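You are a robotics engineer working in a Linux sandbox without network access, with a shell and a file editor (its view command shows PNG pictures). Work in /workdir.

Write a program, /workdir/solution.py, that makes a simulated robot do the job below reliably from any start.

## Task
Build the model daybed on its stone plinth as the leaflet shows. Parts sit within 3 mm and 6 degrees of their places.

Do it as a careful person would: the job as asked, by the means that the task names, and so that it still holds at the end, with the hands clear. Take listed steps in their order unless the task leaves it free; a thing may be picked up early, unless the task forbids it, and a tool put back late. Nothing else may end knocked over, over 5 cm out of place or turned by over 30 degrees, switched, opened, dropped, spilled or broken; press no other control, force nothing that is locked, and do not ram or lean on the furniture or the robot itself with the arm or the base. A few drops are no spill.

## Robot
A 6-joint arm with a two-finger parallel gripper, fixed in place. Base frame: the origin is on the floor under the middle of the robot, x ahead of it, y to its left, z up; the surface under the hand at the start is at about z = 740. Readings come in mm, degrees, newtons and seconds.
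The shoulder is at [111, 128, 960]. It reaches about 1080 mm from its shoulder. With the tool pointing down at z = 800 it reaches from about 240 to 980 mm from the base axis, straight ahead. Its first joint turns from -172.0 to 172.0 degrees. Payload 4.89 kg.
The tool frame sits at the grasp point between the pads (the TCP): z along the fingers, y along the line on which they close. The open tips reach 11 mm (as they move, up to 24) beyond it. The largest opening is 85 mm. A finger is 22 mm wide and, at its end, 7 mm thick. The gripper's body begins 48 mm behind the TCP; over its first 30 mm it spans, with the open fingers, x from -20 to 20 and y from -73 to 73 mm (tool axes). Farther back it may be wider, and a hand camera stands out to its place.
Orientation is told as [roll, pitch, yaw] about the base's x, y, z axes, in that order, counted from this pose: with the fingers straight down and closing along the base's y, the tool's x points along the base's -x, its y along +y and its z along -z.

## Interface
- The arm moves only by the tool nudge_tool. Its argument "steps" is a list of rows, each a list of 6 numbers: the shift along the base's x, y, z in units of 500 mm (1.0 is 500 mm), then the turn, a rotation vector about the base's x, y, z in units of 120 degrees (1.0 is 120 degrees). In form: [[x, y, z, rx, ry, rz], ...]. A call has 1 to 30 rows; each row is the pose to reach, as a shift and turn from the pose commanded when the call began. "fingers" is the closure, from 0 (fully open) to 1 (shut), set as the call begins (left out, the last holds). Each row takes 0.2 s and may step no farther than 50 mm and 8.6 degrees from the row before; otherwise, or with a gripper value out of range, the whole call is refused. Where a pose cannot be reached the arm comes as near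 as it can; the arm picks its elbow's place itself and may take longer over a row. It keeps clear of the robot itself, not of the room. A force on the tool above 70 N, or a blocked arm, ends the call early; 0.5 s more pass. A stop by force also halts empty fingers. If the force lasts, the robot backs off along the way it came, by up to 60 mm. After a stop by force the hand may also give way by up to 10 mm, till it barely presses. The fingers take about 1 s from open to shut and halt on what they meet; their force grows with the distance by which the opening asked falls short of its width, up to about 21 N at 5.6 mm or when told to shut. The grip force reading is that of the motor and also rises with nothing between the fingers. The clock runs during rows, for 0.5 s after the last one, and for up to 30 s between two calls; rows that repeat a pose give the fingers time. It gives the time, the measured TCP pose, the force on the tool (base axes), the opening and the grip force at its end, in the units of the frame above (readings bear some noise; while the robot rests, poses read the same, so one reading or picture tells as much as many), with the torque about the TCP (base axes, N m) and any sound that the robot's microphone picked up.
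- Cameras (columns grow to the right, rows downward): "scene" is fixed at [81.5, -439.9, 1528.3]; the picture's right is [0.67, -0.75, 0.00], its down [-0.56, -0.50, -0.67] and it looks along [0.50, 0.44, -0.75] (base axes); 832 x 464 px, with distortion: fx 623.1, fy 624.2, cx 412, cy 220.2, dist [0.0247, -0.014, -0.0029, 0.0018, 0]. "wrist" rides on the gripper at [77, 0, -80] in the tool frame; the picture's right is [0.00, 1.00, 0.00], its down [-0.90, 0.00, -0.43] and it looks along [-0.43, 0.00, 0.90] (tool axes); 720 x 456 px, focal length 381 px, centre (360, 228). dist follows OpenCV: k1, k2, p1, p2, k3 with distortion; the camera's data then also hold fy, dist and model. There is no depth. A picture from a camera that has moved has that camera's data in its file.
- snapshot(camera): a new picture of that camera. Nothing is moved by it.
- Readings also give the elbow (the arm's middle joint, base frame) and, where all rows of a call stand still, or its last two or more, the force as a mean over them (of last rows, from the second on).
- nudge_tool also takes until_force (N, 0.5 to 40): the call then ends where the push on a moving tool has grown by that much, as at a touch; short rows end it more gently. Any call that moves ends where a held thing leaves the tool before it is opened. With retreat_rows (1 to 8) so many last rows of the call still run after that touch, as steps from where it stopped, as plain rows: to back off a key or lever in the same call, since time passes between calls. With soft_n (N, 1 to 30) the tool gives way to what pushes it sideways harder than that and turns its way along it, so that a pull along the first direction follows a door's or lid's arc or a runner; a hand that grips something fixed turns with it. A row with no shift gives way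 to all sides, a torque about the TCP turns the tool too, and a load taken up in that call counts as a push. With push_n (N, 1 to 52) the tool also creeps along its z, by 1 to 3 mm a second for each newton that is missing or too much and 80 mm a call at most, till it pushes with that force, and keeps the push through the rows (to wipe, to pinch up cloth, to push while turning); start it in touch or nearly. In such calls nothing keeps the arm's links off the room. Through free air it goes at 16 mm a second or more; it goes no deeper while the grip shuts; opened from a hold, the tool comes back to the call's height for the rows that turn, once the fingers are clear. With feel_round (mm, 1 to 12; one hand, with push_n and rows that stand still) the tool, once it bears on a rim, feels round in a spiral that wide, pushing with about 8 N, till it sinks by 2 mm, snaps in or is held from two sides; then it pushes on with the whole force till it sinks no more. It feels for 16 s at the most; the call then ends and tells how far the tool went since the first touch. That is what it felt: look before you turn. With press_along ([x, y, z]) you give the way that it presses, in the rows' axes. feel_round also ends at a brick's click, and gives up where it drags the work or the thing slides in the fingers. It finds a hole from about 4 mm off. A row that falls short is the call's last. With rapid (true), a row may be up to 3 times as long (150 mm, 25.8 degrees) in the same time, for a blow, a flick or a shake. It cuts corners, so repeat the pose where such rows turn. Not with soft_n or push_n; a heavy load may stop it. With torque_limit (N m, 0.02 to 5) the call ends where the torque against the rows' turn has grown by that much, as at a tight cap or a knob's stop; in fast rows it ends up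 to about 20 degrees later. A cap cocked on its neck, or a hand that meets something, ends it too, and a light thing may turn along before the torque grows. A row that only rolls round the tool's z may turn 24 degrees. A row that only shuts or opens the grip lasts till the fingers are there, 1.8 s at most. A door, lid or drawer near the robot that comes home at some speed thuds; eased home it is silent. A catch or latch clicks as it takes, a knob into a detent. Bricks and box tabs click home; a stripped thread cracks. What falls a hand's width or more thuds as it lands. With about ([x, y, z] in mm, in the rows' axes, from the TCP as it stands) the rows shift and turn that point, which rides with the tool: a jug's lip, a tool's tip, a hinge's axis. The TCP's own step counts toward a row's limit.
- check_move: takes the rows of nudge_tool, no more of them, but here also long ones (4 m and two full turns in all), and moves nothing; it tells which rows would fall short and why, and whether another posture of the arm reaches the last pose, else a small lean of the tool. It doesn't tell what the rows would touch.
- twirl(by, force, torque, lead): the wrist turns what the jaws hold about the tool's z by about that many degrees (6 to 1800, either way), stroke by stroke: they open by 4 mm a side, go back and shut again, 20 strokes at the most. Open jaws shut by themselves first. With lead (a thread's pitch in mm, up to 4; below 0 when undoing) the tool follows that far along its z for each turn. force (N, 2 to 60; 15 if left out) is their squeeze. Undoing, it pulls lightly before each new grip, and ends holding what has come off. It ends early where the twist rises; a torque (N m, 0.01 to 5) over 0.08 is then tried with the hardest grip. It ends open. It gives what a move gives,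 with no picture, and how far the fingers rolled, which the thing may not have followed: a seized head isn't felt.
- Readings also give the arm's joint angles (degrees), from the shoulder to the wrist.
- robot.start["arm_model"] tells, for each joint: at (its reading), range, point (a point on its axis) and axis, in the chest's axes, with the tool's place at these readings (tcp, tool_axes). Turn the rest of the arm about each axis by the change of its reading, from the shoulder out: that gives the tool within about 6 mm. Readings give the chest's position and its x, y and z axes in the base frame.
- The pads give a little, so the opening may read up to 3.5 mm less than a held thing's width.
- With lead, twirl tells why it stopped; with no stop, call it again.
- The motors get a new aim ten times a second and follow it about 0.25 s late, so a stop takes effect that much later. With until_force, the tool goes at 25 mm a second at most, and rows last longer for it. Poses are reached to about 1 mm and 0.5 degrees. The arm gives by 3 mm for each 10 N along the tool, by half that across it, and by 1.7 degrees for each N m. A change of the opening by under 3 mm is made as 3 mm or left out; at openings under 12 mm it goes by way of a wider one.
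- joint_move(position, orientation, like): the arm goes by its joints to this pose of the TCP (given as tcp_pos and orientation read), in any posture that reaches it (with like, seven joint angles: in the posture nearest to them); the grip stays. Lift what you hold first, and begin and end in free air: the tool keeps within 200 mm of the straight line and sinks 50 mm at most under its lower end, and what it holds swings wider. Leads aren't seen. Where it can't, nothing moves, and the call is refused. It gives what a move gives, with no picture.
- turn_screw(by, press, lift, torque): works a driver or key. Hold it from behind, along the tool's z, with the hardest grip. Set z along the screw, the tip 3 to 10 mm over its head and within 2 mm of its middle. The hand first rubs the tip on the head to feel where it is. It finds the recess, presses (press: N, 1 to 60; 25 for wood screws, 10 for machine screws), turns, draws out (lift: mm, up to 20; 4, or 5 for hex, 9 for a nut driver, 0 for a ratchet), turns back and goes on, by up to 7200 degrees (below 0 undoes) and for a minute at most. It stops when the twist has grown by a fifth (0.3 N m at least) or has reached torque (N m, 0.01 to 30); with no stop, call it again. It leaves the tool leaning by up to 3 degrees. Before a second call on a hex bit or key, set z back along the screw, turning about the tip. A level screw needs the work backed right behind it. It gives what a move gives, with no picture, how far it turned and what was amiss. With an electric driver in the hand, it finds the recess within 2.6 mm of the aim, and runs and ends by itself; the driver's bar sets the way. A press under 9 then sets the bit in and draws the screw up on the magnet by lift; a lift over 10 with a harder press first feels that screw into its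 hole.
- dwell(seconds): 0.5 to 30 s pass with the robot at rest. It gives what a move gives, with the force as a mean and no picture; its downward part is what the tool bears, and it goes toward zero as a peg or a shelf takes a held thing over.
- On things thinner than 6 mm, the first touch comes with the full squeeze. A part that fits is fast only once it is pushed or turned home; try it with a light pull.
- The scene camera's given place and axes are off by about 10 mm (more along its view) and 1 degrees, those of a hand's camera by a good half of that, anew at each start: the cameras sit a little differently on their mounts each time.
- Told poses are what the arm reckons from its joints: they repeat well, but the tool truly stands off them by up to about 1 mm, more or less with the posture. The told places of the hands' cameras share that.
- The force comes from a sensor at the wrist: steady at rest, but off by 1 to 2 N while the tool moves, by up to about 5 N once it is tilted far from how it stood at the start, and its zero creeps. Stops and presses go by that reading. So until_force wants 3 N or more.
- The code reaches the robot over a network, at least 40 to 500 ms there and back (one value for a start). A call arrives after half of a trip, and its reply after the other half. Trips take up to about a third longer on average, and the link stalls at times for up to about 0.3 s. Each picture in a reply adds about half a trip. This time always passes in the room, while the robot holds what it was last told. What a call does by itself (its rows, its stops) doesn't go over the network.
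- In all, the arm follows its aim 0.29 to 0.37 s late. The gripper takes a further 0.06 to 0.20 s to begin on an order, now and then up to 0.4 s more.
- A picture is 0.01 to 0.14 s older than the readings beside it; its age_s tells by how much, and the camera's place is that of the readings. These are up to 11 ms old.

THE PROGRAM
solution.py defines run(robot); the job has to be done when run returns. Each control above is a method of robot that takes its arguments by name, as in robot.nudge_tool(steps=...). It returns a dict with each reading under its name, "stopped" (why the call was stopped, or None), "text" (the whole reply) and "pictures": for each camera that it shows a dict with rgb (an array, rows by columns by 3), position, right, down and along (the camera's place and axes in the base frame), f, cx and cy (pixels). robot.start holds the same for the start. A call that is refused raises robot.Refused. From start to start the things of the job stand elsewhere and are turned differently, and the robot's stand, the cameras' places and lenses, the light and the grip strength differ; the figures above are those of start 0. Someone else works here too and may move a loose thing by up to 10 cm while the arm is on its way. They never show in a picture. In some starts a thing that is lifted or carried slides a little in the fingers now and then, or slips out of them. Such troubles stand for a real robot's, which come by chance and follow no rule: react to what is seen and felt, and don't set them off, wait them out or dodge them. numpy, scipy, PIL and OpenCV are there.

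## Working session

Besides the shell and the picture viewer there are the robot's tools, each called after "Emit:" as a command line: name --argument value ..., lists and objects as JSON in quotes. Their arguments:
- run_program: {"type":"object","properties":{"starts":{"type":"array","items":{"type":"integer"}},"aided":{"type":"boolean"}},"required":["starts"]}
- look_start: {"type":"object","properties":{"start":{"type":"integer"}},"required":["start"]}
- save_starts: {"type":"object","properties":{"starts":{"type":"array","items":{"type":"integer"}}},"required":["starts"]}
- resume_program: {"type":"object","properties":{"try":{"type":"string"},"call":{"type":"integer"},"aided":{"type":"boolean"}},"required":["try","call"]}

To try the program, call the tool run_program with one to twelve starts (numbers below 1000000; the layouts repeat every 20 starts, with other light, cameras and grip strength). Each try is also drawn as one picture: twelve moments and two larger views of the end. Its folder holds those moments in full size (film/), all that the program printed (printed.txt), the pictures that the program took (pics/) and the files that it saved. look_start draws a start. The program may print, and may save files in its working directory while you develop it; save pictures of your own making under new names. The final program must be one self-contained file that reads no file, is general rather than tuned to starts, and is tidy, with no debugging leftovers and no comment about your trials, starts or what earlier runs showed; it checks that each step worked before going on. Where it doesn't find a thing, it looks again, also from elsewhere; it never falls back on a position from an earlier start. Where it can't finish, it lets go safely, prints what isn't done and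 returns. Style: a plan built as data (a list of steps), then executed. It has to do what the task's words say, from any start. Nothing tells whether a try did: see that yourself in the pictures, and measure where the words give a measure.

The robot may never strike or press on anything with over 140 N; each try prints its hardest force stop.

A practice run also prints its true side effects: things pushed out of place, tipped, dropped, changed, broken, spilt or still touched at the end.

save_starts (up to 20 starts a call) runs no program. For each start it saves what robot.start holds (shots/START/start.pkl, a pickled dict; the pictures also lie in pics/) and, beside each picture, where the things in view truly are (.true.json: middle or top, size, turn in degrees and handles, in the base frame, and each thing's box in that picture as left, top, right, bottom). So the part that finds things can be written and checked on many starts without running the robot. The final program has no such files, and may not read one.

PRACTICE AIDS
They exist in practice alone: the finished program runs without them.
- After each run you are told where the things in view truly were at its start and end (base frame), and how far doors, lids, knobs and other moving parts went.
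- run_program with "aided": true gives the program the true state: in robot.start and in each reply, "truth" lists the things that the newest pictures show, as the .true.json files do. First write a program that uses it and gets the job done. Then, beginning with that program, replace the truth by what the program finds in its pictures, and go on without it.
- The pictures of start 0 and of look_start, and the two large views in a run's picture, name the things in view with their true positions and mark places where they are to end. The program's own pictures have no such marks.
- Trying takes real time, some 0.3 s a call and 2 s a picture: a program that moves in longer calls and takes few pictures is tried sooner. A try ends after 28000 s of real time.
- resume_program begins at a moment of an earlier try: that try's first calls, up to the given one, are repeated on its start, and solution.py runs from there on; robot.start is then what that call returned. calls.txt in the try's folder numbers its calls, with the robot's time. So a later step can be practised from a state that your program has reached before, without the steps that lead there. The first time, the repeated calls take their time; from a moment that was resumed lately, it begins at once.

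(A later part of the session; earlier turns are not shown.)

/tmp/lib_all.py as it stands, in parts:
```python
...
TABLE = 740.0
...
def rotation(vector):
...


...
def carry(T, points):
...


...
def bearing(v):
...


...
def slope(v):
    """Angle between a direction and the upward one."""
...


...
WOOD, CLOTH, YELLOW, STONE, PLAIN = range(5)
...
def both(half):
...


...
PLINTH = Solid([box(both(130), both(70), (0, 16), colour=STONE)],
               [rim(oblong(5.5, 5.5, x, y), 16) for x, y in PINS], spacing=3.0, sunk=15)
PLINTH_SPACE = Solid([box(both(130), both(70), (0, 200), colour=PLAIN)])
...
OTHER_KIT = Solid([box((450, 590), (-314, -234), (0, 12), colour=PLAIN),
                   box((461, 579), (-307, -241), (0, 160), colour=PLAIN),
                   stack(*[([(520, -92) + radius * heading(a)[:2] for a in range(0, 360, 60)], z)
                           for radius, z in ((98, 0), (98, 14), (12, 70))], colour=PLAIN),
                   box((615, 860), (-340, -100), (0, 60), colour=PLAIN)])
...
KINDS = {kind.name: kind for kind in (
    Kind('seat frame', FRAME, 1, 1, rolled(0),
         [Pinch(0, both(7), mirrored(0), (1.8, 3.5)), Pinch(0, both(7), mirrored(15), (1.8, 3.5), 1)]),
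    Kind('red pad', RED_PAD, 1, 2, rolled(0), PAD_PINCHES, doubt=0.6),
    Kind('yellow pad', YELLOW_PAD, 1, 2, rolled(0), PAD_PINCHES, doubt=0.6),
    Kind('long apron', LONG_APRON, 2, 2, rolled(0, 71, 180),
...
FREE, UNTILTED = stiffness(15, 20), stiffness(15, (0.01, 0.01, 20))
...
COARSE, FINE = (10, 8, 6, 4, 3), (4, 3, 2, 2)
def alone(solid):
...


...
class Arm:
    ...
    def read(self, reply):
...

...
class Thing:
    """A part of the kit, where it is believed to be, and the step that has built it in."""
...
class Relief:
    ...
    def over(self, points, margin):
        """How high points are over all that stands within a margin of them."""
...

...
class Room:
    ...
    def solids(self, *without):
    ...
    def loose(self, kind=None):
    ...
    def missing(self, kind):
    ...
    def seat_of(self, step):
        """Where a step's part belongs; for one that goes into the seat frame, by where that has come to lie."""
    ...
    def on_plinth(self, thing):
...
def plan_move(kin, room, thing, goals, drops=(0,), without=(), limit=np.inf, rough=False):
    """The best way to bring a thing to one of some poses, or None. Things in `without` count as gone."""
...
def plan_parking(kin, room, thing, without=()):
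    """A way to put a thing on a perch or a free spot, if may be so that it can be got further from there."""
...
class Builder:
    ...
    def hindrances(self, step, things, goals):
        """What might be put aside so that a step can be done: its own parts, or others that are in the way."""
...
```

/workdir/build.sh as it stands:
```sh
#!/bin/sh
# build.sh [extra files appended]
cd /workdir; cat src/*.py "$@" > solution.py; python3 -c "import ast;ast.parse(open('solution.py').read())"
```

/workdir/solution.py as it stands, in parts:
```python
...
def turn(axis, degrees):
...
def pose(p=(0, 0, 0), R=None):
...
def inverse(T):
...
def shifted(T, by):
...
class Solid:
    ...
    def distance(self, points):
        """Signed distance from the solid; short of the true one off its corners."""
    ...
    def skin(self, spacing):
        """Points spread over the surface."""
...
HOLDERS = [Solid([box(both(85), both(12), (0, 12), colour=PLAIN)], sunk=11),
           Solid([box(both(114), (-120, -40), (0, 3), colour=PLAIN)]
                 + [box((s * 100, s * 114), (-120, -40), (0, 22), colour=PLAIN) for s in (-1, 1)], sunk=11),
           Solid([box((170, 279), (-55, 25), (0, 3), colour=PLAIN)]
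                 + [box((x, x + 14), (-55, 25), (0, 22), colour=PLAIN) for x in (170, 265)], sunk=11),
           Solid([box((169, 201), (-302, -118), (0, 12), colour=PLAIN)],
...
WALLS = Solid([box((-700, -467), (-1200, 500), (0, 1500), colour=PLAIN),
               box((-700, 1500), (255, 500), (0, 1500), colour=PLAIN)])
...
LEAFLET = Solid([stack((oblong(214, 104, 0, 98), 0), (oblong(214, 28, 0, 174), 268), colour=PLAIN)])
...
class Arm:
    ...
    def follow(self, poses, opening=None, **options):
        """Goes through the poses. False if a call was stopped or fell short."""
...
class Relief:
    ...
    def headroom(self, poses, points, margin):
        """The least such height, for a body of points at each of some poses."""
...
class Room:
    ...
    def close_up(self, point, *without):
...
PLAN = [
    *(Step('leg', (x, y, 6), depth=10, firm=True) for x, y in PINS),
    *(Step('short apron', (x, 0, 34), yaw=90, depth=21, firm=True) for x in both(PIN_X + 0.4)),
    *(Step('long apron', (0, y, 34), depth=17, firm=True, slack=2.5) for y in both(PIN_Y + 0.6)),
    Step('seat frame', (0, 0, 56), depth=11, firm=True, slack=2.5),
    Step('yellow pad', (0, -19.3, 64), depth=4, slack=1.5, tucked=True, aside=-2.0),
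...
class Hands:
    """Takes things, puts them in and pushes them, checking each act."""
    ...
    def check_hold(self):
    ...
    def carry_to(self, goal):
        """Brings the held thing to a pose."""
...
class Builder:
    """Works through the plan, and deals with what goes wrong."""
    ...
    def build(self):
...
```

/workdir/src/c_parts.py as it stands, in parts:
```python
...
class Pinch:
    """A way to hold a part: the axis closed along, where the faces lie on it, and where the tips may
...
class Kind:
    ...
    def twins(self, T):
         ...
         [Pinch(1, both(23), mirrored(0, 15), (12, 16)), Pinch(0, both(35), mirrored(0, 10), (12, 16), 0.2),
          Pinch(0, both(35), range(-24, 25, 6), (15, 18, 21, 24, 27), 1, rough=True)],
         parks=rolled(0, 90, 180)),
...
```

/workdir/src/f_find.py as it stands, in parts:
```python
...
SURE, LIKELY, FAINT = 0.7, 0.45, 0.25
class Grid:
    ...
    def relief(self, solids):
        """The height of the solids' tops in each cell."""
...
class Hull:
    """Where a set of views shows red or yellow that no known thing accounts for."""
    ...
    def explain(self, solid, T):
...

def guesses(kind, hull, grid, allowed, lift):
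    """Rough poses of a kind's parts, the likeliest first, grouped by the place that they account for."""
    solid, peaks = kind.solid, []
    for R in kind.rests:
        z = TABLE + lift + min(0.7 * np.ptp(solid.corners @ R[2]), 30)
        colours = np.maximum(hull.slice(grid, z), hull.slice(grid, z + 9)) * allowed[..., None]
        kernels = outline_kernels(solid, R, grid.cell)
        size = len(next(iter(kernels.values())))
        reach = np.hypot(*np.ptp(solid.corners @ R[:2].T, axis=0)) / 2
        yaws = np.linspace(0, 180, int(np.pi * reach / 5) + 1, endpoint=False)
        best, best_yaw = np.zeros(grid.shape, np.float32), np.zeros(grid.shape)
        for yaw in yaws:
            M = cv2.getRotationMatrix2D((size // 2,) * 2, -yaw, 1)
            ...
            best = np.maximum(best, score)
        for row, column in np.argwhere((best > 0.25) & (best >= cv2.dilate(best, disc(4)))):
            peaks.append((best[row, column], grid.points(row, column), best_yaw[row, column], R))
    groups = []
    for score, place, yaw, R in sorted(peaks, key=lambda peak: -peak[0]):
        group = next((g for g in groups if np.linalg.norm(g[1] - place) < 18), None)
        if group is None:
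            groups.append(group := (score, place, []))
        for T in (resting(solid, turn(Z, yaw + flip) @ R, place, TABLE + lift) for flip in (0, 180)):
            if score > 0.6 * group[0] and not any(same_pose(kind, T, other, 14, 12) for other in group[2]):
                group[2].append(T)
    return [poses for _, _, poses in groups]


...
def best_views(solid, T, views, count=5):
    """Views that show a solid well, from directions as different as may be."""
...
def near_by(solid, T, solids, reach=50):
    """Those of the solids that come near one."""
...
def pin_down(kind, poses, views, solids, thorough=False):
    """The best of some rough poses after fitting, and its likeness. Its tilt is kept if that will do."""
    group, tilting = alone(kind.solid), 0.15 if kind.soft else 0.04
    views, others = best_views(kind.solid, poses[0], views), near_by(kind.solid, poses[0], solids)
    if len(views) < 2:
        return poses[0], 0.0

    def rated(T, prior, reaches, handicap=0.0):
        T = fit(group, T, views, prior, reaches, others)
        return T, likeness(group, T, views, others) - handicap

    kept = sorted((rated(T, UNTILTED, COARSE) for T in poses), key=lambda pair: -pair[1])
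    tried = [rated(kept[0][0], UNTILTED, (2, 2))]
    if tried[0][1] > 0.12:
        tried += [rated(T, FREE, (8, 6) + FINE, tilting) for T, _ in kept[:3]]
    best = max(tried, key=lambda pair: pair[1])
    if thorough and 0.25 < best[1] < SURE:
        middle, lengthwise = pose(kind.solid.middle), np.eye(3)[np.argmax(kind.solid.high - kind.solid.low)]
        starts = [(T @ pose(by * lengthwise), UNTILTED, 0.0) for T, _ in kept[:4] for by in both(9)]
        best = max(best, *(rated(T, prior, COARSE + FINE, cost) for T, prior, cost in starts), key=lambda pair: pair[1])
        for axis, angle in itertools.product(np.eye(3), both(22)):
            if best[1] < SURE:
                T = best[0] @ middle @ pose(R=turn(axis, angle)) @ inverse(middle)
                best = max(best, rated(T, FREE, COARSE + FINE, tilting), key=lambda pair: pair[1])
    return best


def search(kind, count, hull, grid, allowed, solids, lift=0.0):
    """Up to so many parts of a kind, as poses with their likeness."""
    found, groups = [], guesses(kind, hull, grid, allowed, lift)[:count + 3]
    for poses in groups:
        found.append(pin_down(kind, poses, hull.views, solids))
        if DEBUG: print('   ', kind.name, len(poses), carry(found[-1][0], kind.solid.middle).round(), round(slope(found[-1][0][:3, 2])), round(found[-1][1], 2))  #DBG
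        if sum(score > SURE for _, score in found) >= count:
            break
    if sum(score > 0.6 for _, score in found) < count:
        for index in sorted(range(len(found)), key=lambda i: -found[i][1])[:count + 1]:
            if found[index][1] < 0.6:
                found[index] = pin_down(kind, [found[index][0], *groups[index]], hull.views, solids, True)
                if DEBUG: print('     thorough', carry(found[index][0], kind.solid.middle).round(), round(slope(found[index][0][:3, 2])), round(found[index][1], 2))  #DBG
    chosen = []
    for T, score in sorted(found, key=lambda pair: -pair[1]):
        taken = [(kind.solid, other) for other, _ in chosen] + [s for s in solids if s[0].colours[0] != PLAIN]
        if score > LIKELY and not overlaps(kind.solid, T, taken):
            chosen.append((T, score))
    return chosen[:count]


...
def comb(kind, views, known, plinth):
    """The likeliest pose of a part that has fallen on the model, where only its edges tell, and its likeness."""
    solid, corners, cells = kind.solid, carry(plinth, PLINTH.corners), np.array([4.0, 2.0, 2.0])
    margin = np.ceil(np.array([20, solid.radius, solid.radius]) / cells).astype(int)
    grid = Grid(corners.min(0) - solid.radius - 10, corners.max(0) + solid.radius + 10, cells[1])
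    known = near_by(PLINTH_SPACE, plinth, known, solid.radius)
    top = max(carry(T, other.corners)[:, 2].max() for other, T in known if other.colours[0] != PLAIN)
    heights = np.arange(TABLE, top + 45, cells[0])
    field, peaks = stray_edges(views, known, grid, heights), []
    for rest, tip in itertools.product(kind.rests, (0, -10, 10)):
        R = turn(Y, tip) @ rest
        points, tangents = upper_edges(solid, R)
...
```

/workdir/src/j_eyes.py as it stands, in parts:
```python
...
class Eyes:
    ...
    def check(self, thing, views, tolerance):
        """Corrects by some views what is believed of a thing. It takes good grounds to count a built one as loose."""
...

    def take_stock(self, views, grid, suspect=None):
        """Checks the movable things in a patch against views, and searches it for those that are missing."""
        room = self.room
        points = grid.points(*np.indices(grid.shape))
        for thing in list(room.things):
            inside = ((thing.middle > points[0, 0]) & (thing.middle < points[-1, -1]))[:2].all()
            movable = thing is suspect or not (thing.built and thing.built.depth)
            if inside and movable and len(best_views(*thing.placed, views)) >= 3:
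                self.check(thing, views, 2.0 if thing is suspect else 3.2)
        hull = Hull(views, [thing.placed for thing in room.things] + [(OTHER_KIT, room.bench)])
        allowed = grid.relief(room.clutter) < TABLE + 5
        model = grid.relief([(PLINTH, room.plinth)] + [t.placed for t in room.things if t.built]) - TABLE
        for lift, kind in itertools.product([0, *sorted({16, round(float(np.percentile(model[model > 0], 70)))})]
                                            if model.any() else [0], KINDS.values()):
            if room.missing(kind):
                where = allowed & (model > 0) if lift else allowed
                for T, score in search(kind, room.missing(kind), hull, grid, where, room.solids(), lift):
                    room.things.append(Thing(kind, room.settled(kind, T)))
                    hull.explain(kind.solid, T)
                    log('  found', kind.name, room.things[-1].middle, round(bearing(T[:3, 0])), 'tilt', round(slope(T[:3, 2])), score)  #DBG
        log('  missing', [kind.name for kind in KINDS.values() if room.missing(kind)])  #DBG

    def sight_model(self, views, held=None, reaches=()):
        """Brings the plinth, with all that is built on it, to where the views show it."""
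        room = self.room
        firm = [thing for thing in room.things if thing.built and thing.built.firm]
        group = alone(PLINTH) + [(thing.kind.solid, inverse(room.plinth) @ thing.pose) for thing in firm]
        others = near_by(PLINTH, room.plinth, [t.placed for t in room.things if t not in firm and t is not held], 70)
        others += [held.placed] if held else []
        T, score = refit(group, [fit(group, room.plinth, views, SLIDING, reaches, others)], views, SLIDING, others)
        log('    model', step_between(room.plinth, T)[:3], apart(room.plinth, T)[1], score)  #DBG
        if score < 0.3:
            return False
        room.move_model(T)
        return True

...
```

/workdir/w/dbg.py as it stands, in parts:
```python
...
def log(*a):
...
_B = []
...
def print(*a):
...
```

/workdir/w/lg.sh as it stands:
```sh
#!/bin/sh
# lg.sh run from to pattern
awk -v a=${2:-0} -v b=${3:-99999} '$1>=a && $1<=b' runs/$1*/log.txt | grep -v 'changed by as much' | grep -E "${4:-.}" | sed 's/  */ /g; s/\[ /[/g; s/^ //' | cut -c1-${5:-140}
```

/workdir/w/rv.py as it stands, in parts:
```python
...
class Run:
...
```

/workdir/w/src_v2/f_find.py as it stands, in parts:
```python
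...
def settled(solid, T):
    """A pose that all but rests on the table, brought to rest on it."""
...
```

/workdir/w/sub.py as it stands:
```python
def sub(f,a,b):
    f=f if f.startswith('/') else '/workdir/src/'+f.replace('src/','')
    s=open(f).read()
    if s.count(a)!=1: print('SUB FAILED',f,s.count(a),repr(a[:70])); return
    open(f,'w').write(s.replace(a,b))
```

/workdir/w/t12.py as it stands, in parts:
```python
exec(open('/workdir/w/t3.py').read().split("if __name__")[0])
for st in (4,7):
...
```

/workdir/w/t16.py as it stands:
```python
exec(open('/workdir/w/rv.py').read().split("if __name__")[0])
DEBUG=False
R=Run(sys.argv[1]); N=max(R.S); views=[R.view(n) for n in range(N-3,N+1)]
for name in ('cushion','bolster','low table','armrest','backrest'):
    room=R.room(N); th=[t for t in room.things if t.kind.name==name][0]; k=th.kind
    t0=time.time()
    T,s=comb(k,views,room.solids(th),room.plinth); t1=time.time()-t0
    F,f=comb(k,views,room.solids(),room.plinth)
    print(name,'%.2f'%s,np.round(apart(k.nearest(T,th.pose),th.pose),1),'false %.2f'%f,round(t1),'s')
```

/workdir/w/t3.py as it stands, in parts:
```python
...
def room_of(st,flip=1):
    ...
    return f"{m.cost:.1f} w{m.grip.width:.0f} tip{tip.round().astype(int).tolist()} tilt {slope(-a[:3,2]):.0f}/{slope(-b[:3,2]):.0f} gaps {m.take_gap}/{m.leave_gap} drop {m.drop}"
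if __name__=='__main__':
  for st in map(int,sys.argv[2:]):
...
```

View /workdir/w/a.png

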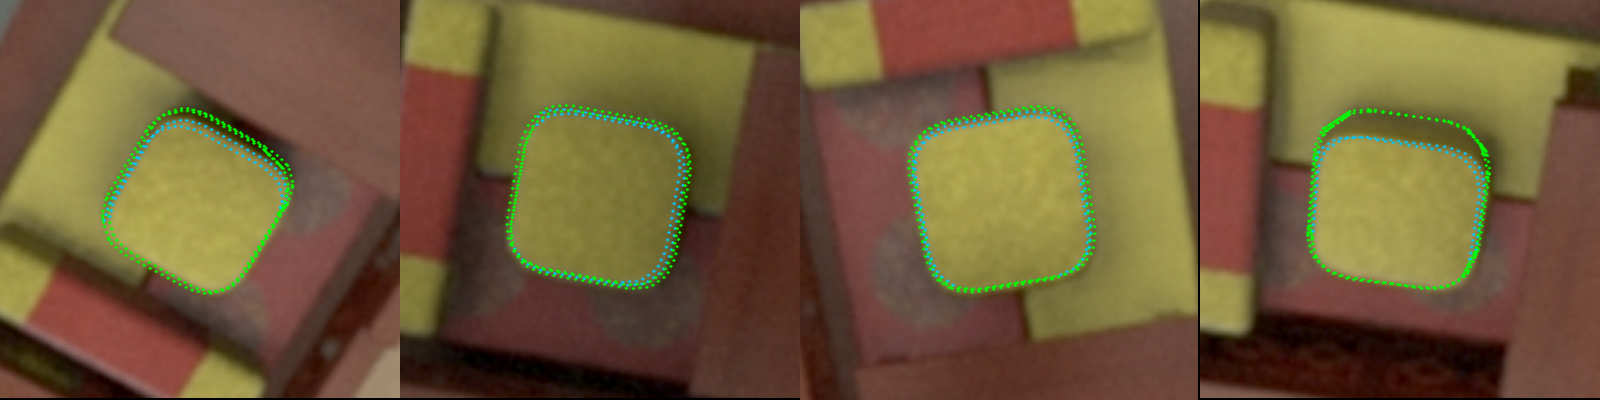

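```bash
cd /workdir && python3 - <<'EOF'
exec(open('w/sub.py').read())
sub('f_find.py','''    known = near_by(PLINTH_SPACE, plinth, known, solid.radius)
''','')
sub('f_find.py','''for other, T in known if other.colours[0] != PLAIN)
''','''for other, T in known)
''')
sub('f_find.py','def guesses(kind, hull, grid, allowed, lift):','def guesses(kind, hull, grid, allowed):')
sub('f_find.py','z = TABLE + lift + min(','z = TABLE + min(')
sub('f_find.py','@ R, place, TABLE + lift) for','@ R, place) for')
sub('f_find.py','def search(kind, count, hull, grid, allowed, solids, lift=0.0):','def search(kind, count, hull, grid, allowed, solids):')
sub('f_find.py','guesses(kind, hull, grid, allowed, lift)[','guesses(kind, hull, grid, allowed)[')
sub('f_find.py','''    if tried[0][1] > 0.12:
''','''    tried += [rated(poses[0], FREE, FINE, tilting)]
    if tried[0][1] > 0.12:
''')
s=open('src/j_eyes.py').read()
a=s.index('    def take_stock('); b=s.index('    def sight_model(')
new='''    def take_stock(self, views, grid, suspect=None):
        """Checks the movable things in a patch against views, the built ones last, and looks for missing ones."""
        room = self.room
        points = grid.points(*np.indices(grid.shape))
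        built = [thing for thing in room.things if thing.built and (thing is suspect or not thing.built.depth)]
        for things in (room.loose(), built):
            count = len(room.things)
            for thing in things:
                inside = ((thing.middle > points[0, 0]) & (thing.middle < points[-1, -1]))[:2].all()
                if inside and len(best_views(*thing.placed, views)) >= 3:
                    self.check(thing, views, 2.0 if thing is suspect else 3.2)
            if things is not built or len(room.things) < count:
                self.find_missing(views, grid)
        log('  missing', [kind.name for kind in KINDS.values() if room.missing(kind)])  #DBG

    def find_missing(self, views, grid):
        """Searches a patch of the table by colour, and then the model by edges."""
        room = self.room
        hull = Hull(views, [thing.placed for thing in room.things] + [(OTHER_KIT, room.bench)])
        allowed = grid.relief(room.clutter) < TABLE + 5
        for kind in filter(room.missing, KINDS.values()):
            for T, score in search(kind, room.missing(kind), hull, grid, allowed, room.solids()):
                room.things.append(Thing(kind, room.settled(kind, T)))
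                hull.explain(kind.solid, T)
                log('  found', kind.name, room.things[-1].middle, round(bearing(T[:3, 0])), 'tilt', round(slope(T[:3, 2])), score)  #DBG
        views = best_views(PLINTH, room.plinth, views, 4)
        for kind in filter(room.missing, KINDS.values()) if len(views) > 2 else ():
            model = alone(PLINTH)[0][0], room.plinth
            T, score = comb(kind, views, [model, *(t.placed for t in filter(room.on_plinth, room.things))], room.plinth)
            log('  combed', kind.name, carry(T, kind.solid.middle), round(bearing(T[:3, 0])), 'tilt', round(slope(T[:3, 2])), score)  #DBG
            if score > LIKELY:
                room.things.append(Thing(kind, T))

'''.replace("""            model = alone(PLINTH)[0][0], room.plinth
            T, score = comb(kind, views, [model, *(t.placed for t in filter(room.on_plinth, room.things))], room.plinth)
""","""            known = [(PLINTH, room.plinth)] + [thing.placed for thing in room.things if room.on_plinth(thing)]
            T, score = comb(kind, views, known, room.plinth)
""")
open('src/j_eyes.py','w').write(s[:a]+new+s[b:])
EOF
sed -i 's/room.solids(th),room.plinth/[(PLINTH,room.plinth)]+[t.placed for t in room.things if t is not th],room.plinth/; s/room.solids(),room.plinth/[(PLINTH,room.plinth)]+[t.placed for t in room.things],room.plinth/' w/t16.py
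python3 w/t16.py 015_start26 & python3 w/t16.py 015_start28; wait
```

```text
cushion 0.83 [2.  3.8] false 0.19 4 s
bolster 0.67 [1.  4.5] false 0.21 5 s
low table 0.65 [0.9 0.5] false 0.25 6 s
armrest 0.77 [1.7 1.6] false 0.46 9 s
backrest 0.78 [1.3 0.7] false 0.31 15 s
cushion 0.82 [2.3 3. ] false 0.15 7 s
bolster 0.63 [1.  2.5] false 0.18 8 s
low table 0.61 [1.5 0.7] false 0.23 11 s
armrest 0.75 [1.8 3.8] false 0.32 15 s
backrest 0.75 [1.2 0.9] false 0.18 27 s
```

```bash
cd /workdir && cat > w/chaos.py <<'EOF'

CHAOS = globals().get('CHAOS', {})
_approach = Hands.approach
_rng = np.random.default_rng(globals().get('SEED', 0))
def _chaos(self, step, seat):
    todo = CHAOS.get(step.name)
    if todo:
        where, todo[:] = todo[0], todo[1:]
        room, thing, arm = self.room, self.move.thing, self.arm
        goal = room.plinth @ seat
        for _ in range(30):
            if where == 'model':
                p = carry(room.plinth, np.array([_rng.uniform(-100, 100), _rng.uniform(-55, 55), 0]))
            else:
                t = _rng.uniform(0.2, 0.7); p = (1 - t) * arm.pose[:3, 3] + t * goal[:3, 3] + _rng.uniform(-40, 40, 3)
                if PLINTH_SPACE.distance(carry(inverse(room.plinth), np.array([[p[0], p[1], 800]])))[0] < 50: continue
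            T = pose((p[0], p[1], goal[2, 3]), turn(Z, _rng.uniform(-35, 35)) @ goal[:3, :3])
            clear = -room.close_up(T[:3, 3], thing).headroom([T], thing.kind.solid.skin(3.0), 16)[0]
            T = shifted(T, max(clear + _rng.uniform(18, 35), 24) * Z)
            try:
                self.carry_to(T); break
            except Trouble:
                if not self.move: raise
        log('  CHAOS', step.name, where, carry(T, thing.kind.solid.middle), carry(inverse(room.plinth), T[:3, 3]))
        rows = [[0.0] * 6] * 4
        arm.read(arm.robot.nudge_tool(steps=rows, fingers=1 - (self.move.grip.width + 8) / 85.3))
        arm.follow([arm.aim] * 2, 0)
        self.check_hold()
    _approach(self, step, seat)
Hands.approach = _chaos
EOF
cat > w/res.py <<'EOF'
# res.py RUN n [python lines]: builds solution.py that resumes after look n
exec(open('/workdir/w/rv.py').read().split("if __name__")[0])
import base64,subprocess
R=Run(sys.argv[1]); n=int(sys.argv[2]); d=dict(R.S[n+1]); d['told']=None
calls=[l.split() for l in open(R.dir+'/calls.txt')]
call=[int(c[0]) for c in calls if c[-1]=='snapshot'][n-1]
src='\n'.join(sys.argv[3:])+'\n'+open('/workdir/w/chaos.py').read()+f'''
import base64
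def run(robot):
    d=pickle.loads(base64.b64decode({base64.b64encode(pickle.dumps(d))!r}))
    b=Builder(robot); _B.append(b); room=b.room; b.arm.camera.seat=d['seat']; b.arm.camera.tint=d['tint']; b.eyes.surveys=1
    room.plinth,room.bench=d['plinth'],d['bench']; S=room.bench
    room.things=[Thing(KINDS[k],T,None if i is None else PLAN[i]) for k,T,i in d['things']]
    room.holders=[(h,S) for h in HOLDERS]; room.clutter=[(WALLS,S),(OTHER_KIT,S),(LEAFLET,S@pose((0,40,0)))]
    b.eyes.find_plinth=b.eyes.find_bench=lambda: None
    survey=b.eyes.survey
    def once(): b.eyes.survey=survey
    b.eyes.survey=once
    if 'STOP' in globals(): del PLAN[STOP:]
    b.build(); log('END')
'''
open('/tmp/res_extra.py','w').write(src)
subprocess.run(['/workdir/build.sh','w/dbg.py','/tmp/res_extra.py']); print(os.path.basename(R.dir),'call',call,'t',R.S[n]['t'])
EOF
sed -i 's/            if score > LIKELY:\n                room.things.append(Thing(kind, T))/X/' src/j_eyes.py
python3 - <<'EOF'
exec(open('/workdir/w/sub.py').read())
sub('j_eyes.py','''            if score > LIKELY:
                room.things.append(Thing(kind, T))''','''            if score > 0.48:
                room.things.append(Thing(kind, T))''')
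EOF
cat > w/c1.py <<'EOF'

CHAOS = {}
_init = Builder.__init__
def _i(self, robot):
    _init(self, robot); global _rng
    k = int(abs(robot.start['tcp_pos'][0]) * 10); _rng = np.random.default_rng(k)
    CHAOS.update(SETS[0] if robot.start['tcp_pos'][1] > SPLIT else SETS[1]); log('CHAOS', str(CHAOS))
Builder.__init__ = _i
SPLIT = -100
SETS = [{'short apron': ['model'], 'long apron': ['model', 'table'], 'seat frame': ['model'], 'yellow pad': ['model'], 'cushion': ['model'], 'armrest': ['table']},
        {'red pad': ['model'], 'bolster': ['model'], 'low table': ['model'], 'backrest': ['table'], 'armrest': ['model']}]
EOF
grep '^==' w/all.txt | cut -c1-40; ./build.sh w/dbg.py w/c1.py w/chaos.py
```

```text
== 0 [639.4, -84.4, 1081.0] [0.0, 0.0, 0
== 1 [579.8, 140.3, 1024.8] [0.0, 0.0, 0
== 2 [374.4, 406.4, 1051.8] [0.0, 0.0, 0
== 3 [302.1, 308.5, 991.3] [0.0, 0.0, 0.
== 4 [545.9, 126.3, 1039.9] [0.0, 0.0, 0
== 5 [562.7, -280.8, 1024.4] [0.0, 0.0, 
== 6 [457.3, -258.0, 996.4] [0.0, 0.0, 0
== 7 [462.1, -292.3, 1086.1] [0.0, 0.0, 
== 8 [534.2, -312.1, 1064.3] [0.0, 0.0, 
== 9 [576.5, 92.7, 1010.9] [0.0, 0.0, 0.
== 10 [502.5, 248.2, 991.5] [0.0, -0.1, 
== 11 [558.7, 47.6, 1043.0] [0.0, 0.0, -
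== 12 [534.4, 264.2, 1070.5] [0.0, -0.1,
== 13 [23.6, -632.1, 1030.6] [0.0, 0.0, 
== 14 [521.3, 205.9, 1050.0] [0.0, 0.0, 
== 15 [559.2, -142.1, 1049.6] [0.0, 0.0,
== 16 [504.3, -154.4, 1060.9] [0.0, 0.0,
== 17 [391.8, -454.0, 1020.9] [0.0, 0.0,
== 18 [208.5, -546.2, 1049.6] [0.0, 0.0,
== 19 [465.1, -239.9, 1052.1] [0.0, 0.0,
```

Emit:
run_program --starts '[0,16]'

```text
start 0: the program ran to its end; ended at 1334 s after 620 calls; force stops 0; side effects: none; picture: runs/019_start0/film.png
truly, at the start (base frame, mm): stone plinth middle [574.0, 81.0, 748.0], turned -91.0 degrees; model leg middle [697.0, -79.0, 770.0], turned 59.0 degrees; model leg middle [596.0, -344.0, 770.0], turned -73.0 degrees; model leg middle [818.0, -234.0, 770.0], turned -10.0 degrees; model leg middle [423.0, 185.0, 770.0], turned -143.0 degrees; short apron middle [561.0, -242.0, 751.0], turned -1.0 degrees; long apron middle [700.0, 83.0, 756.0], turned -90.0 degrees; short apron middle [815.0, -142.0, 761.0], turned -90.0 degrees; long apron middle [750.0, 83.0, 756.0], turned -90.0 degrees; seat frame middle [604.0, 307.0, 746.0], turned -5.0 degrees; yellow model pad middle [653.0, 415.0, 746.0], turned 3.0 degrees; red model pad middle [608.0, 500.0, 746.0], turned 1.0 degrees; model backrest middle [805.0, 83.0, 764.0], turned -90.0 degrees; model armrest middle [555.0, -166.0, 760.0], turned 0.0 degrees; model armrest middle [555.0, -212.0, 760.0], turned 0.0 degrees; model bolster middle [676.0, -182.0, 747.0], turned -48.0 degrees
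truly, at the end (base frame, mm): stone plinth middle [574.0, 81.0, 748.0], turned -91.0 degrees; model leg middle [531.0, 186.0, 776.0], turned 179.0 degrees; model leg middle [617.0, -24.0, 776.0], turned -1.0 degrees; model leg middle [526.0, -22.0, 776.0], turned 178.0 degrees; short apron middle [572.0, -23.0, 785.0], turned -1.0 degrees; long apron middle [529.0, 82.0, 785.0], turned -91.0 degrees; short apron middle [576.0, 185.0, 785.0], turned 179.0 degrees; seat frame middle [574.0, 81.0, 802.0], turned -91.0 degrees; yellow model pad middle [554.0, 82.0, 810.0], turned 89.0 degrees; red model pad middle [593.0, 80.0, 810.0], turned -91.0 degrees; model backrest middle [805.0, 83.0, 764.0], turned -90.0 degrees; model armrest middle [555.0, -166.0, 760.0], turned 0.0 degrees; model armrest middle [555.0, -212.0, 760.0], turned 0.0 degrees; model bolster middle [571.0, -6.0, 823.0], turned -91.0 degrees; model cushion middle [622.0, 138.0, 819.0], turned -30.0 degrees; model bolster middle [576.0, 166.0, 823.0], turned -91.0 degrees
Trying again: the short apron is not in the fingers
Trying again: the long apron is not in the fingers
Trying again: the long apron is not in the fingers
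Trying again: the seat frame is not in the fingers
Trying again: the seat frame lies a little differently
Trying again: the yellow pad is not in the fingers
Trying again: the yellow pad lies a little differently
Trying again: the yellow pad lies a little differently
Trying again: the cushion is not in the fingers
Trying again: there is no way to take the cushion
Trying again: there is no way to take the cushion
Trying again: there is no way to take the cushion
Trying again: there is no way to take the cushion
Trying again: there is no way to take the cushion
Trying again: there is no way to take the cushion
Trying again: there is no way to take the cushion
Trying again: there is no way to take the cushion
Trying again: there is no way to take the cushion
Trying again: there is no way to take the cushion
Trying again: there is no way to take the cushion
Trying again: there is no way to take the cushion
Trying again: there is no way to take the cushion
Trying again: there is no way to take the cushion
Trying again: there is no way to take the cushion
Giving up: there is no way to take the cushion. Not put in: cushion, cushion, backrest, armrest, armrest

start 16: the program ran to its end; ended at 1574 s after 792 calls; force stops 0; side effects: none; picture: runs/019_start16/film.png
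truly, at the start (base frame, mm): stone plinth middle [572.0, 163.0, 748.0], turned -92.0 degrees; model leg middle [412.0, -49.0, 770.0], turned 130.0 degrees; model leg middle [419.0, -181.0, 770.0], turned 111.0 degrees; model leg middle [721.0, -65.0, 770.0], turned -44.0 degrees; model leg middle [441.0, 221.0, 770.0], turned 39.0 degrees; short apron middle [939.0, -97.0, 751.0], turned 3.0 degrees; long apron middle [700.0, 183.0, 756.0], turned -90.0 degrees; short apron middle [815.0, -183.0, 751.0], turned 18.0 degrees; long apron middle [750.0, 183.0, 756.0], turned -90.0 degrees; seat frame middle [509.0, 454.0, 746.0], turned 170.0 degrees; yellow model pad middle [796.0, 492.0, 746.0], turned 177.0 degrees; red model pad middle [631.0, 583.0, 746.0], turned -1.0 degrees; model backrest middle [805.0, 183.0, 764.0], turned -90.0 degrees; model armrest middle [555.0, -66.0, 760.0], turned 0.0 degrees; model armrest middle [555.0, -112.0, 760.0], turned 0.0 degrees; model bolster middle [664.0, -115.0, 747.0], turned 85.0 degrees
truly, at the end (base frame, mm): stone plinth middle [572.0, 163.0, 748.0], turned -92.0 degrees; model leg middle [532.0, 269.0, 776.0], turned -92.0 degrees; model leg middle [523.0, 61.0, 776.0], turned 178.0 degrees; model leg middle [613.0, 57.0, 776.0], turned 178.0 degrees; short apron middle [568.0, 58.0, 785.0], turned -2.0 degrees; long apron middle [617.0, 160.0, 785.0], turned 87.0 degrees; short apron middle [577.0, 266.0, 785.0], turned -2.0 degrees; long apron middle [527.0, 164.0, 785.0], turned 88.0 degrees; seat frame middle [572.0, 162.0, 802.0], turned -92.0 degrees; yellow model pad middle [553.0, 163.0, 810.0], turned -92.0 degrees; red model pad middle [591.0, 161.0, 810.0], turned -92.0 degrees; model backrest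 middle [805.0, 183.0, 764.0], turned -90.0 degrees; model armrest middle [555.0, -66.0, 760.0], turned 0.0 degrees; model armrest middle [555.0, -112.0, 760.0], turned 0.0 degrees; model bolster middle [575.0, 248.0, 823.0], turned 88.0 degrees; model cushion middle [718.0, 13.0, 747.0], turned 100.0 degrees
Trying again: the red pad is not in the fingers
Trying again: the red pad does not go in
Trying again: the bolster is not in the fingers
Trying again: the low table is not in the fingers
Trying again: the low table is not in the fingers
Giving up: it cannot be brought into a good position. Not put in: low table, cushion, cushion, backrest, armrest, armrest
```

```bash
cd /workdir; for r in 019_start0 019_start16; do echo == $r; w/lg.sh $r 0 9999 'CHAOS|None|stopped|park|shove|set down|!|combed|found.*tilt [1-9][0-9]|missing \[.+\]|END|Giving' 150 | tail -60; done
```

```text
== 019_start0
0.0 #000 CHAOS {'short apron': ['model'], 'long apron': ['model', 'table'], 'seat frame': ['model'], 'yellow pad': ['model'], 'cushion': ['model'], 'a
259.1 #051 CHAOS short apron model [567.65 40.51 809.05] [40.31 -5.08 57.99]
262.8 #051 !lost short apron [567.47 40.61 809.42] goal [576.77 185.02 774.05] gap 0.00
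309.2 #060 STEP short apron (104.40 0 34) None
309.2 #060 park short apron from [561. -242. 751.] cost 1.4 w70 tip[0, 2, 18] tilt 0/0 gaps 85/82 drop 0
341.9 #063 set down -0.74 [1.3 -1. 1.7]
418.0 #076 CHAOS long apron model [615.56 179.68 841.38] [-99.77 39.26 90.9 ]
422.0 #076 !lost long apron [615.2 179.86 840.95] goal [528.33 81.96 773.48] gap 0.00
440.8 #080 found long apron [595.87 187.35 801.9 ] -105 tilt 71 0.77
440.8 #080 STEP long apron (0 -45.60 34) None
440.8 #080 park long apron from [596. 187. 802.] cost 1.7 w24 tip[19, -5, 10] tilt 0/0 gaps 42/36 drop 0
478.4 #083 set down 2.59 [0.6 -0.2 0.3]
522.3 #089 CHAOS long apron table [697.33 139.03 808.64] [-61.66 122.79 58. ]
526.0 #089 !lost long apron [696.74 139.2 809.05] goal [527.46 81.55 773.64] gap 0.00
582.1 #098 STEP long apron (0 45.60 34) None
582.1 #098 park long apron from [350. 197. 746.] cost 2.9 w24 tip[19, -5, 10] tilt 0/21 gaps 42/36 drop 0
604.1 #101 set down 1.27 [1. 0.7 0.9]
682.1 #115 CHAOS seat frame model [517.05 -6.23 832.57] [88.44 -54.3 86.83]
686.0 #115 !lost seat frame [516.71 -6.48 832.61] goal [573.16 81.06 795.74] gap 0.00
703.8 #119 found seat frame [488.22 -6.28 790.68] 107 tilt 23 0.82
760.3 #127 CHAOS yellow pad model [575.88 93.87 833.92] [-13.52 1.72 88.05]
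764.4 #127 !lost yellow pad [576.14 94.14 834.38] goal [554.6 80.88 803.92] gap 0.00
827.5 #138 STEP red pad (0 18.60 64) None
827.5 #138 shove
1014.2 #167 CHAOS cushion model [621.79 134.81 855.64] [-55.35 47. 109.28]
1018.6 #167 !lost cushion [621.8 135.89 856.42] goal [574.67 130.65 815.71] gap 0.00
1037.5 #171 combed cushion [621.98 138.48 818.63] 151 tilt 9 0.59
1037.5 #171 STEP cushion (-50 0 76) None
1060.8 #175 STEP cushion (-50 0 76) None
1081.2 #179 STEP cushion (-50 0 76) None
1100.9 #183 STEP cushion (-50 0 76) None
1121.3 #187 STEP cushion (-50 0 76) None
1142.0 #191 STEP cushion (-50 0 76) None
1162.1 #195 STEP cushion (-50 0 76) None
1181.7 #199 STEP cushion (-50 0 76) None
1203.2 #203 STEP cushion (-50 0 76) None
1225.0 #207 STEP cushion (-50 0 76) None
1246.3 #211 STEP cushion (-50 0 76) None
1265.7 #215 STEP cushion (-50 0 76) None
1286.2 #219 STEP cushion (-50 0 76) None
1306.2 #223 STEP cushion (-50 0 76) None
1325.9 #227 STEP cushion (-50 0 76) None
1325.9 #227 PRINT Giving up: there is no way to take the cushion. Not put in: cushion, cushion, backrest, armrest, armrest
1333.4 #227 END cpu 186.37
== 019_start16
297.4 #055 park short apron from [939. -98. 751.] cost 2.4 w70 tip[0, -4, 18] tilt 10/10 gaps 85/82 drop 0
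330.2 #058 set down -0.66 [0.3 0.5 -0.2]
537.2 #094 shove
584.6 #100 CHAOS red pad model [624.36 159.81 854.13] [0.21 52.2 108.48]
588.4 #100 !lost red pad [624.52 160.2 854.45] goal [590.85 161.43 803.44] gap 0.00
684.0 #127 set down 0.30 [1.1 0. -0.4]
774.5 #146 CHAOS bolster model [544.71 140.38 850.1 ] [23.11 -26.25 103.09]
778.6 #146 !lost bolster [544.31 140.3 849.49] goal [575.68 248.25 815.78] gap 0.00
794.0 #150 combed bolster [544.05 140.28 822.2 ] -28 tilt 2 0.81
864.6 #162 CHAOS low table model [518.89 194.85 851.62] [-30.51 -54.71 100. ]
868.6 #162 !lost low table [519.21 195.36 852.34] goal [572.25 162.04 815.62] gap 0.00
884.4 #166 found low table [429.38 211.48 752. ] -2 tilt 180 1.02
884.4 #166 STEP low table (0 0 76) None
884.4 #166 park low table from [429. 211. 752.] cost 2.1 w70 tip[0, 0, 21] tilt 0/0 gaps 85/82 drop 0
914.1 #169 set down 0.04 [1. 0.4 -0.4]
935.5 #173 STEP low table (0 0 76) None
935.5 #173 park low table from [473. 403. 752.] cost 2.1 w70 tip[0, 0, 21] tilt 0/0 gaps 85/82 drop 0
965.2 #176 set down 0.21 [1. 0.3 0.4]
985.7 #180 STEP low table (0 0 76) None
985.7 #180 park low table from [360. 503. 752.] cost 2.1 w70 tip[0, 0, 21] tilt 0/0 gaps 85/82 drop 0
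1004.9 #181 !lost low table [360.32 502.84 752.03] goal [360. 504. 764.] gap 0.00
1024.2 #185 found low table [363.43 440.22 752. ] 26 tilt 180 0.97
1024.2 #185 STEP low table (0 0 76) None
1024.2 #185 park low table from [363. 440. 752.] cost 2.1 w70 tip[0, 0, 21] tilt 0/0 gaps 85/82 drop 0
1054.3 #188 set down 0.01 [1.4 0.3 -0.9]
1073.2 #192 STEP low table (0 0 76) None
1073.2 #192 park low table from [444. 432. 752.] cost 2.1 w70 tip[0, 0, 21] tilt 0/0 gaps 85/82 drop 0
1100.2 #195 set down 0.36 [1.2 0.3 -0.6]
1118.2 #199 STEP low table (0 0 76) None
1118.2 #199 park low table from [511. 412. 752.] cost 2.1 w70 tip[0, 0, 21] tilt 0/0 gaps 85/82 drop 0
1144.3 #202 set down 0.53 [1.4 0.5 0.1]
1161.1 #206 STEP low table (0 0 76) None
1161.1 #206 park low table from [473. 404. 752.] cost 2.1 w70 tip[0, 0, 21] tilt 0/0 gaps 85/82 drop 0
1191.1 #209 set down 0.42 [1.2 0.4 -0.2]
1212.1 #213 STEP low table (0 0 76) None
1212.1 #213 park low table from [361. 504. 752.] cost 2.1 w70 tip[0, 0, 21] tilt 0/0 gaps 85/82 drop 0
1238.7 #216 set down 0.60 [2.1 1. -0.2]
1257.7 #220 STEP low table (0 0 76) None
1257.7 #220 park low table from [416. 460. 752.] cost 2.1 w70 tip[0, 0, 21] tilt 0/0 gaps 85/82 drop 0
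1281.7 #223 set down 0.31 [1.5 0.2 -0.9]
1301.7 #227 STEP low table (0 0 76) None
1301.7 #227 park low table from [417. 459. 752.] cost 2.1 w70 tip[0, 0, 21] tilt 0/0 gaps 85/82 drop 0
1327.1 #230 set down 0.51 [2.1 0.4 -0.7]
1346.0 #234 STEP low table (0 0 76) None
1346.0 #234 park low table from [360. 504. 752.] cost 2.1 w70 tip[0, 0, 21] tilt 0/0 gaps 85/82 drop 0
1373.5 #237 set down 0.27 [1.3 0.3 -0.9]
1394.6 #241 STEP low table (0 0 76) None
1394.6 #241 park low table from [357. 508. 752.] cost 2.1 w70 tip[0, 0, 21] tilt 0/0 gaps 85/82 drop 0
1420.5 #244 set down 0.20 [1.5 0.5 -0.3]
1438.2 #248 STEP low table (0 0 76) None
1438.2 #248 park low table from [411. 464. 752.] cost 2.1 w70 tip[0, 0, 21] tilt 0/0 gaps 85/82 drop 0
1463.9 #251 set down 0.43 [1.1 -0.4 -0.3]
1484.0 #255 STEP low table (0 0 76) None
1484.0 #255 park low table from [485. 480. 752.] cost 2.1 w70 tip[0, 0, 21] tilt 0/0 gaps 85/82 drop 0
1510.8 #258 set down 0.01 [1.9 0.8 0. ]
1528.1 #262 STEP low table (0 0 76) None
1528.1 #262 park low table from [511. 412. 752.] cost 2.1 w70 tip[0, 0, 21] tilt 0/0 gaps 85/82 drop 0
1554.1 #265 set down 0.13 [1.6 0. -0.8]
1571.8 #269 PRINT Giving up: it cannot be brought into a good position. Not put in: low table, cushion, cushion, backrest, armrest, armrest
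1574.2 #269 END cpu 210.68
```

```bash
cd /workdir && cat > w/t18.py <<'EOF'
# t18.py layout N kinds...: drop on the model, is there a plan?
exec(open('/workdir/w/t3.py').read().split("if __name__")[0])
log=lambda *a:None
def settle(k,relief,p,R,rng):
    skin=k.solid.skin(2.0); com=skin.mean(0); skin=skin-com
    def h(R,p): 
        P=skin@R.T+p; return -relief.over(P,0).min()
    p=np.array([p[0],p[1],0.]); best=h(R,p)
    for i in range(500):
        s=6*(1-i/520); v=rng.normal(size=3)*np.radians(s)*(1,1,0.1); R2=rotation(v)@R; p2=p+np.r_[np.cross(v,Z)[:2]*8,0]+np.r_[rng.normal(size=2)*0.3,0]
        z=h(R2,p2)
        if z<best: best,R,p=z,R2,p2
    return pose(p+best*Z-R@com,R)
def scene(st,name):
    room,kin=room_of(st); k=KINDS[name]; step=[s for s in PLAN if s.name==name][-1]
    if room.plinth[:3,1]@room.bench[:3,1]<0: room.plinth=room.plinth@pose(R=turn(Z,180))
    later=[s.kind for s in PLAN[PLAN.index(step)+1:]]
    room.things=[t for t in room.things if t.kind in later and t.kind is not k]+[Thing(s.kind,room.plinth@s.seat,s) for s in PLAN[:PLAN.index(step)]]
    b=Builder.__new__(Builder); b.room=room; b.arm=type('A',(),{'kin':kin})
    return room,kin,k,step,b
def what(b,step,th):
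    room,kin=b.room,b.arm.kin; goals=step.kind.twins(room.seat_of(step))
    m=plan_move(kin,room,th,goals,step.drops)
    if m: return 'M',m
    for o in b.hindrances(step,[th],goals):
        m=plan_parking(kin,room,o)
        if m: return ('P' if o is th else 'H'),m
    return '-',None
if __name__=='__main__':
  st,N=int(sys.argv[1]),int(sys.argv[2])
  for name in sys.argv[3:]:
    rng=np.random.default_rng(5); room,kin,k,step,b=scene(st,name); relief=room.close_up(room.plinth[:3,3]); out=[]; t0=time.time()
    for i in range(N):
        p=carry(room.plinth,np.array([rng.uniform(-110,110),rng.uniform(-55,55),0]))
        R=turn(Z,rng.uniform(0,360))@turn(Y if name=='leg' else X,rng.normal()*(45 if k.rail or 'apron' in name or name=='leg' else 20))
        th=Thing(k,settle(k,relief,p,R,rng)); room.things.append(th)
        c,m=what(b,step,th); L=carry(inverse(room.plinth),th.middle)
        out.append(c)
        if c in '-H': print('   ',c,L.round(),'yaw',round(bearing((inverse(room.plinth)@th.pose)[:3,0])),'up',th.pose[2,:3].round(2), m.thing.kind.name if m else '')
        room.things.remove(th)
    print(name,''.join(out),round(time.time()-t0),'s',flush=True)
EOF
python3 - <<'EOF'
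exec(open('/workdir/w/sub.py').read())
sub('c_parts.py','''          Pinch(0, both(35), range(-24, 25, 6), (15, 18, 21, 24, 27), 1, rough=True)],''','''          Pinch(0, both(35), range(-18, 19, 6), (12, 16, 20), 1, rough=True),
          Pinch(0, both(33), range(-18, 19, 6), (8, 11, 14, 17), 1, rough=True)],''')
EOF
(timeout 560 python3 w/t18.py 0 14 cushion bolster 'low table' 'red pad' 'yellow pad' 'seat frame' > /tmp/o1 2>&1 &  timeout 560 python3 w/t18.py 0 14 leg armrest backrest 'short apron' 'long apron' > /tmp/o2 2>&1; wait); cat /tmp/o1 /tmp/o2
```

```text
    - [ -5. -68.  33.] yaw 3 up [-0.    0.99 -0.14] 
    - [-24. -67.  33.] yaw 1 up [-0.    0.99 -0.14] 
    - [33. 71. 33.] yaw -81 up [ 1.   -0.01  0.07] 
cushion M---MMMMMMMMMM 12 s
    - [-25. -80.   7.] yaw 2 up [-0. -0. -1.] 
    - [34. 68. 51.] yaw 95 up [ 1.  0. -0.] 
    - [-62.  53.  78.] yaw 133 up [-0.3   0.92 -0.24] 
    - [-72. -68.  69.] yaw -172 up [-0.15 -0.78 -0.61] 
bolster MM--MMMM-M-MMM 7 s
low table MPPMMPMMMMMMMM 14 s
    - [-21. -77.  30.] yaw -5 up [-0.11  0.98  0.14] 
red pad MM-MMMMMMMMMMM 10 s
yellow pad MMMMMMMMMMMMMM 6 s
seat frame MMMMMMMMMMMMMM 9 s
    - [ 80. -36.  25.] yaw 9 up [-0. -1.  0.] 
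    - [108. -12.  25.] yaw 89 up [1. 0. 0.] 
leg PPPMP-PPPPP-PP 29 s
    - [-73. -69.  34.] yaw -2 up [-0.   -0.03 -1.  ] 
    - [125. -42.  34.] yaw 88 up [ 0.  0. -1.] 
    - [123.   8.  34.] yaw -88 up [ 0.   -0.01 -1.  ] 
    - [-69. -63.  34.] yaw -178 up [-0.  0. -1.] 
armrest PMPP--M-PP-PPP 31 s
    - [-78. -70.  47.] yaw -6 up [-0.29  0.43 -0.85] 
    - [124. -41.  39.] yaw 88 up [ 0.  0. -1.] 
    - [125.   9.  39.] yaw -90 up [ 0.   -0.02 -1.  ] 
    - [-76. -62.  39.] yaw -180 up [ 0.    0.01 -1.  ] 
backrest PPMM--P-MM-PPP 15 s
short apron PPPMMPPPPPPPPP 21 s
long apron MPPMMMPPMPPPPP 8 s
```

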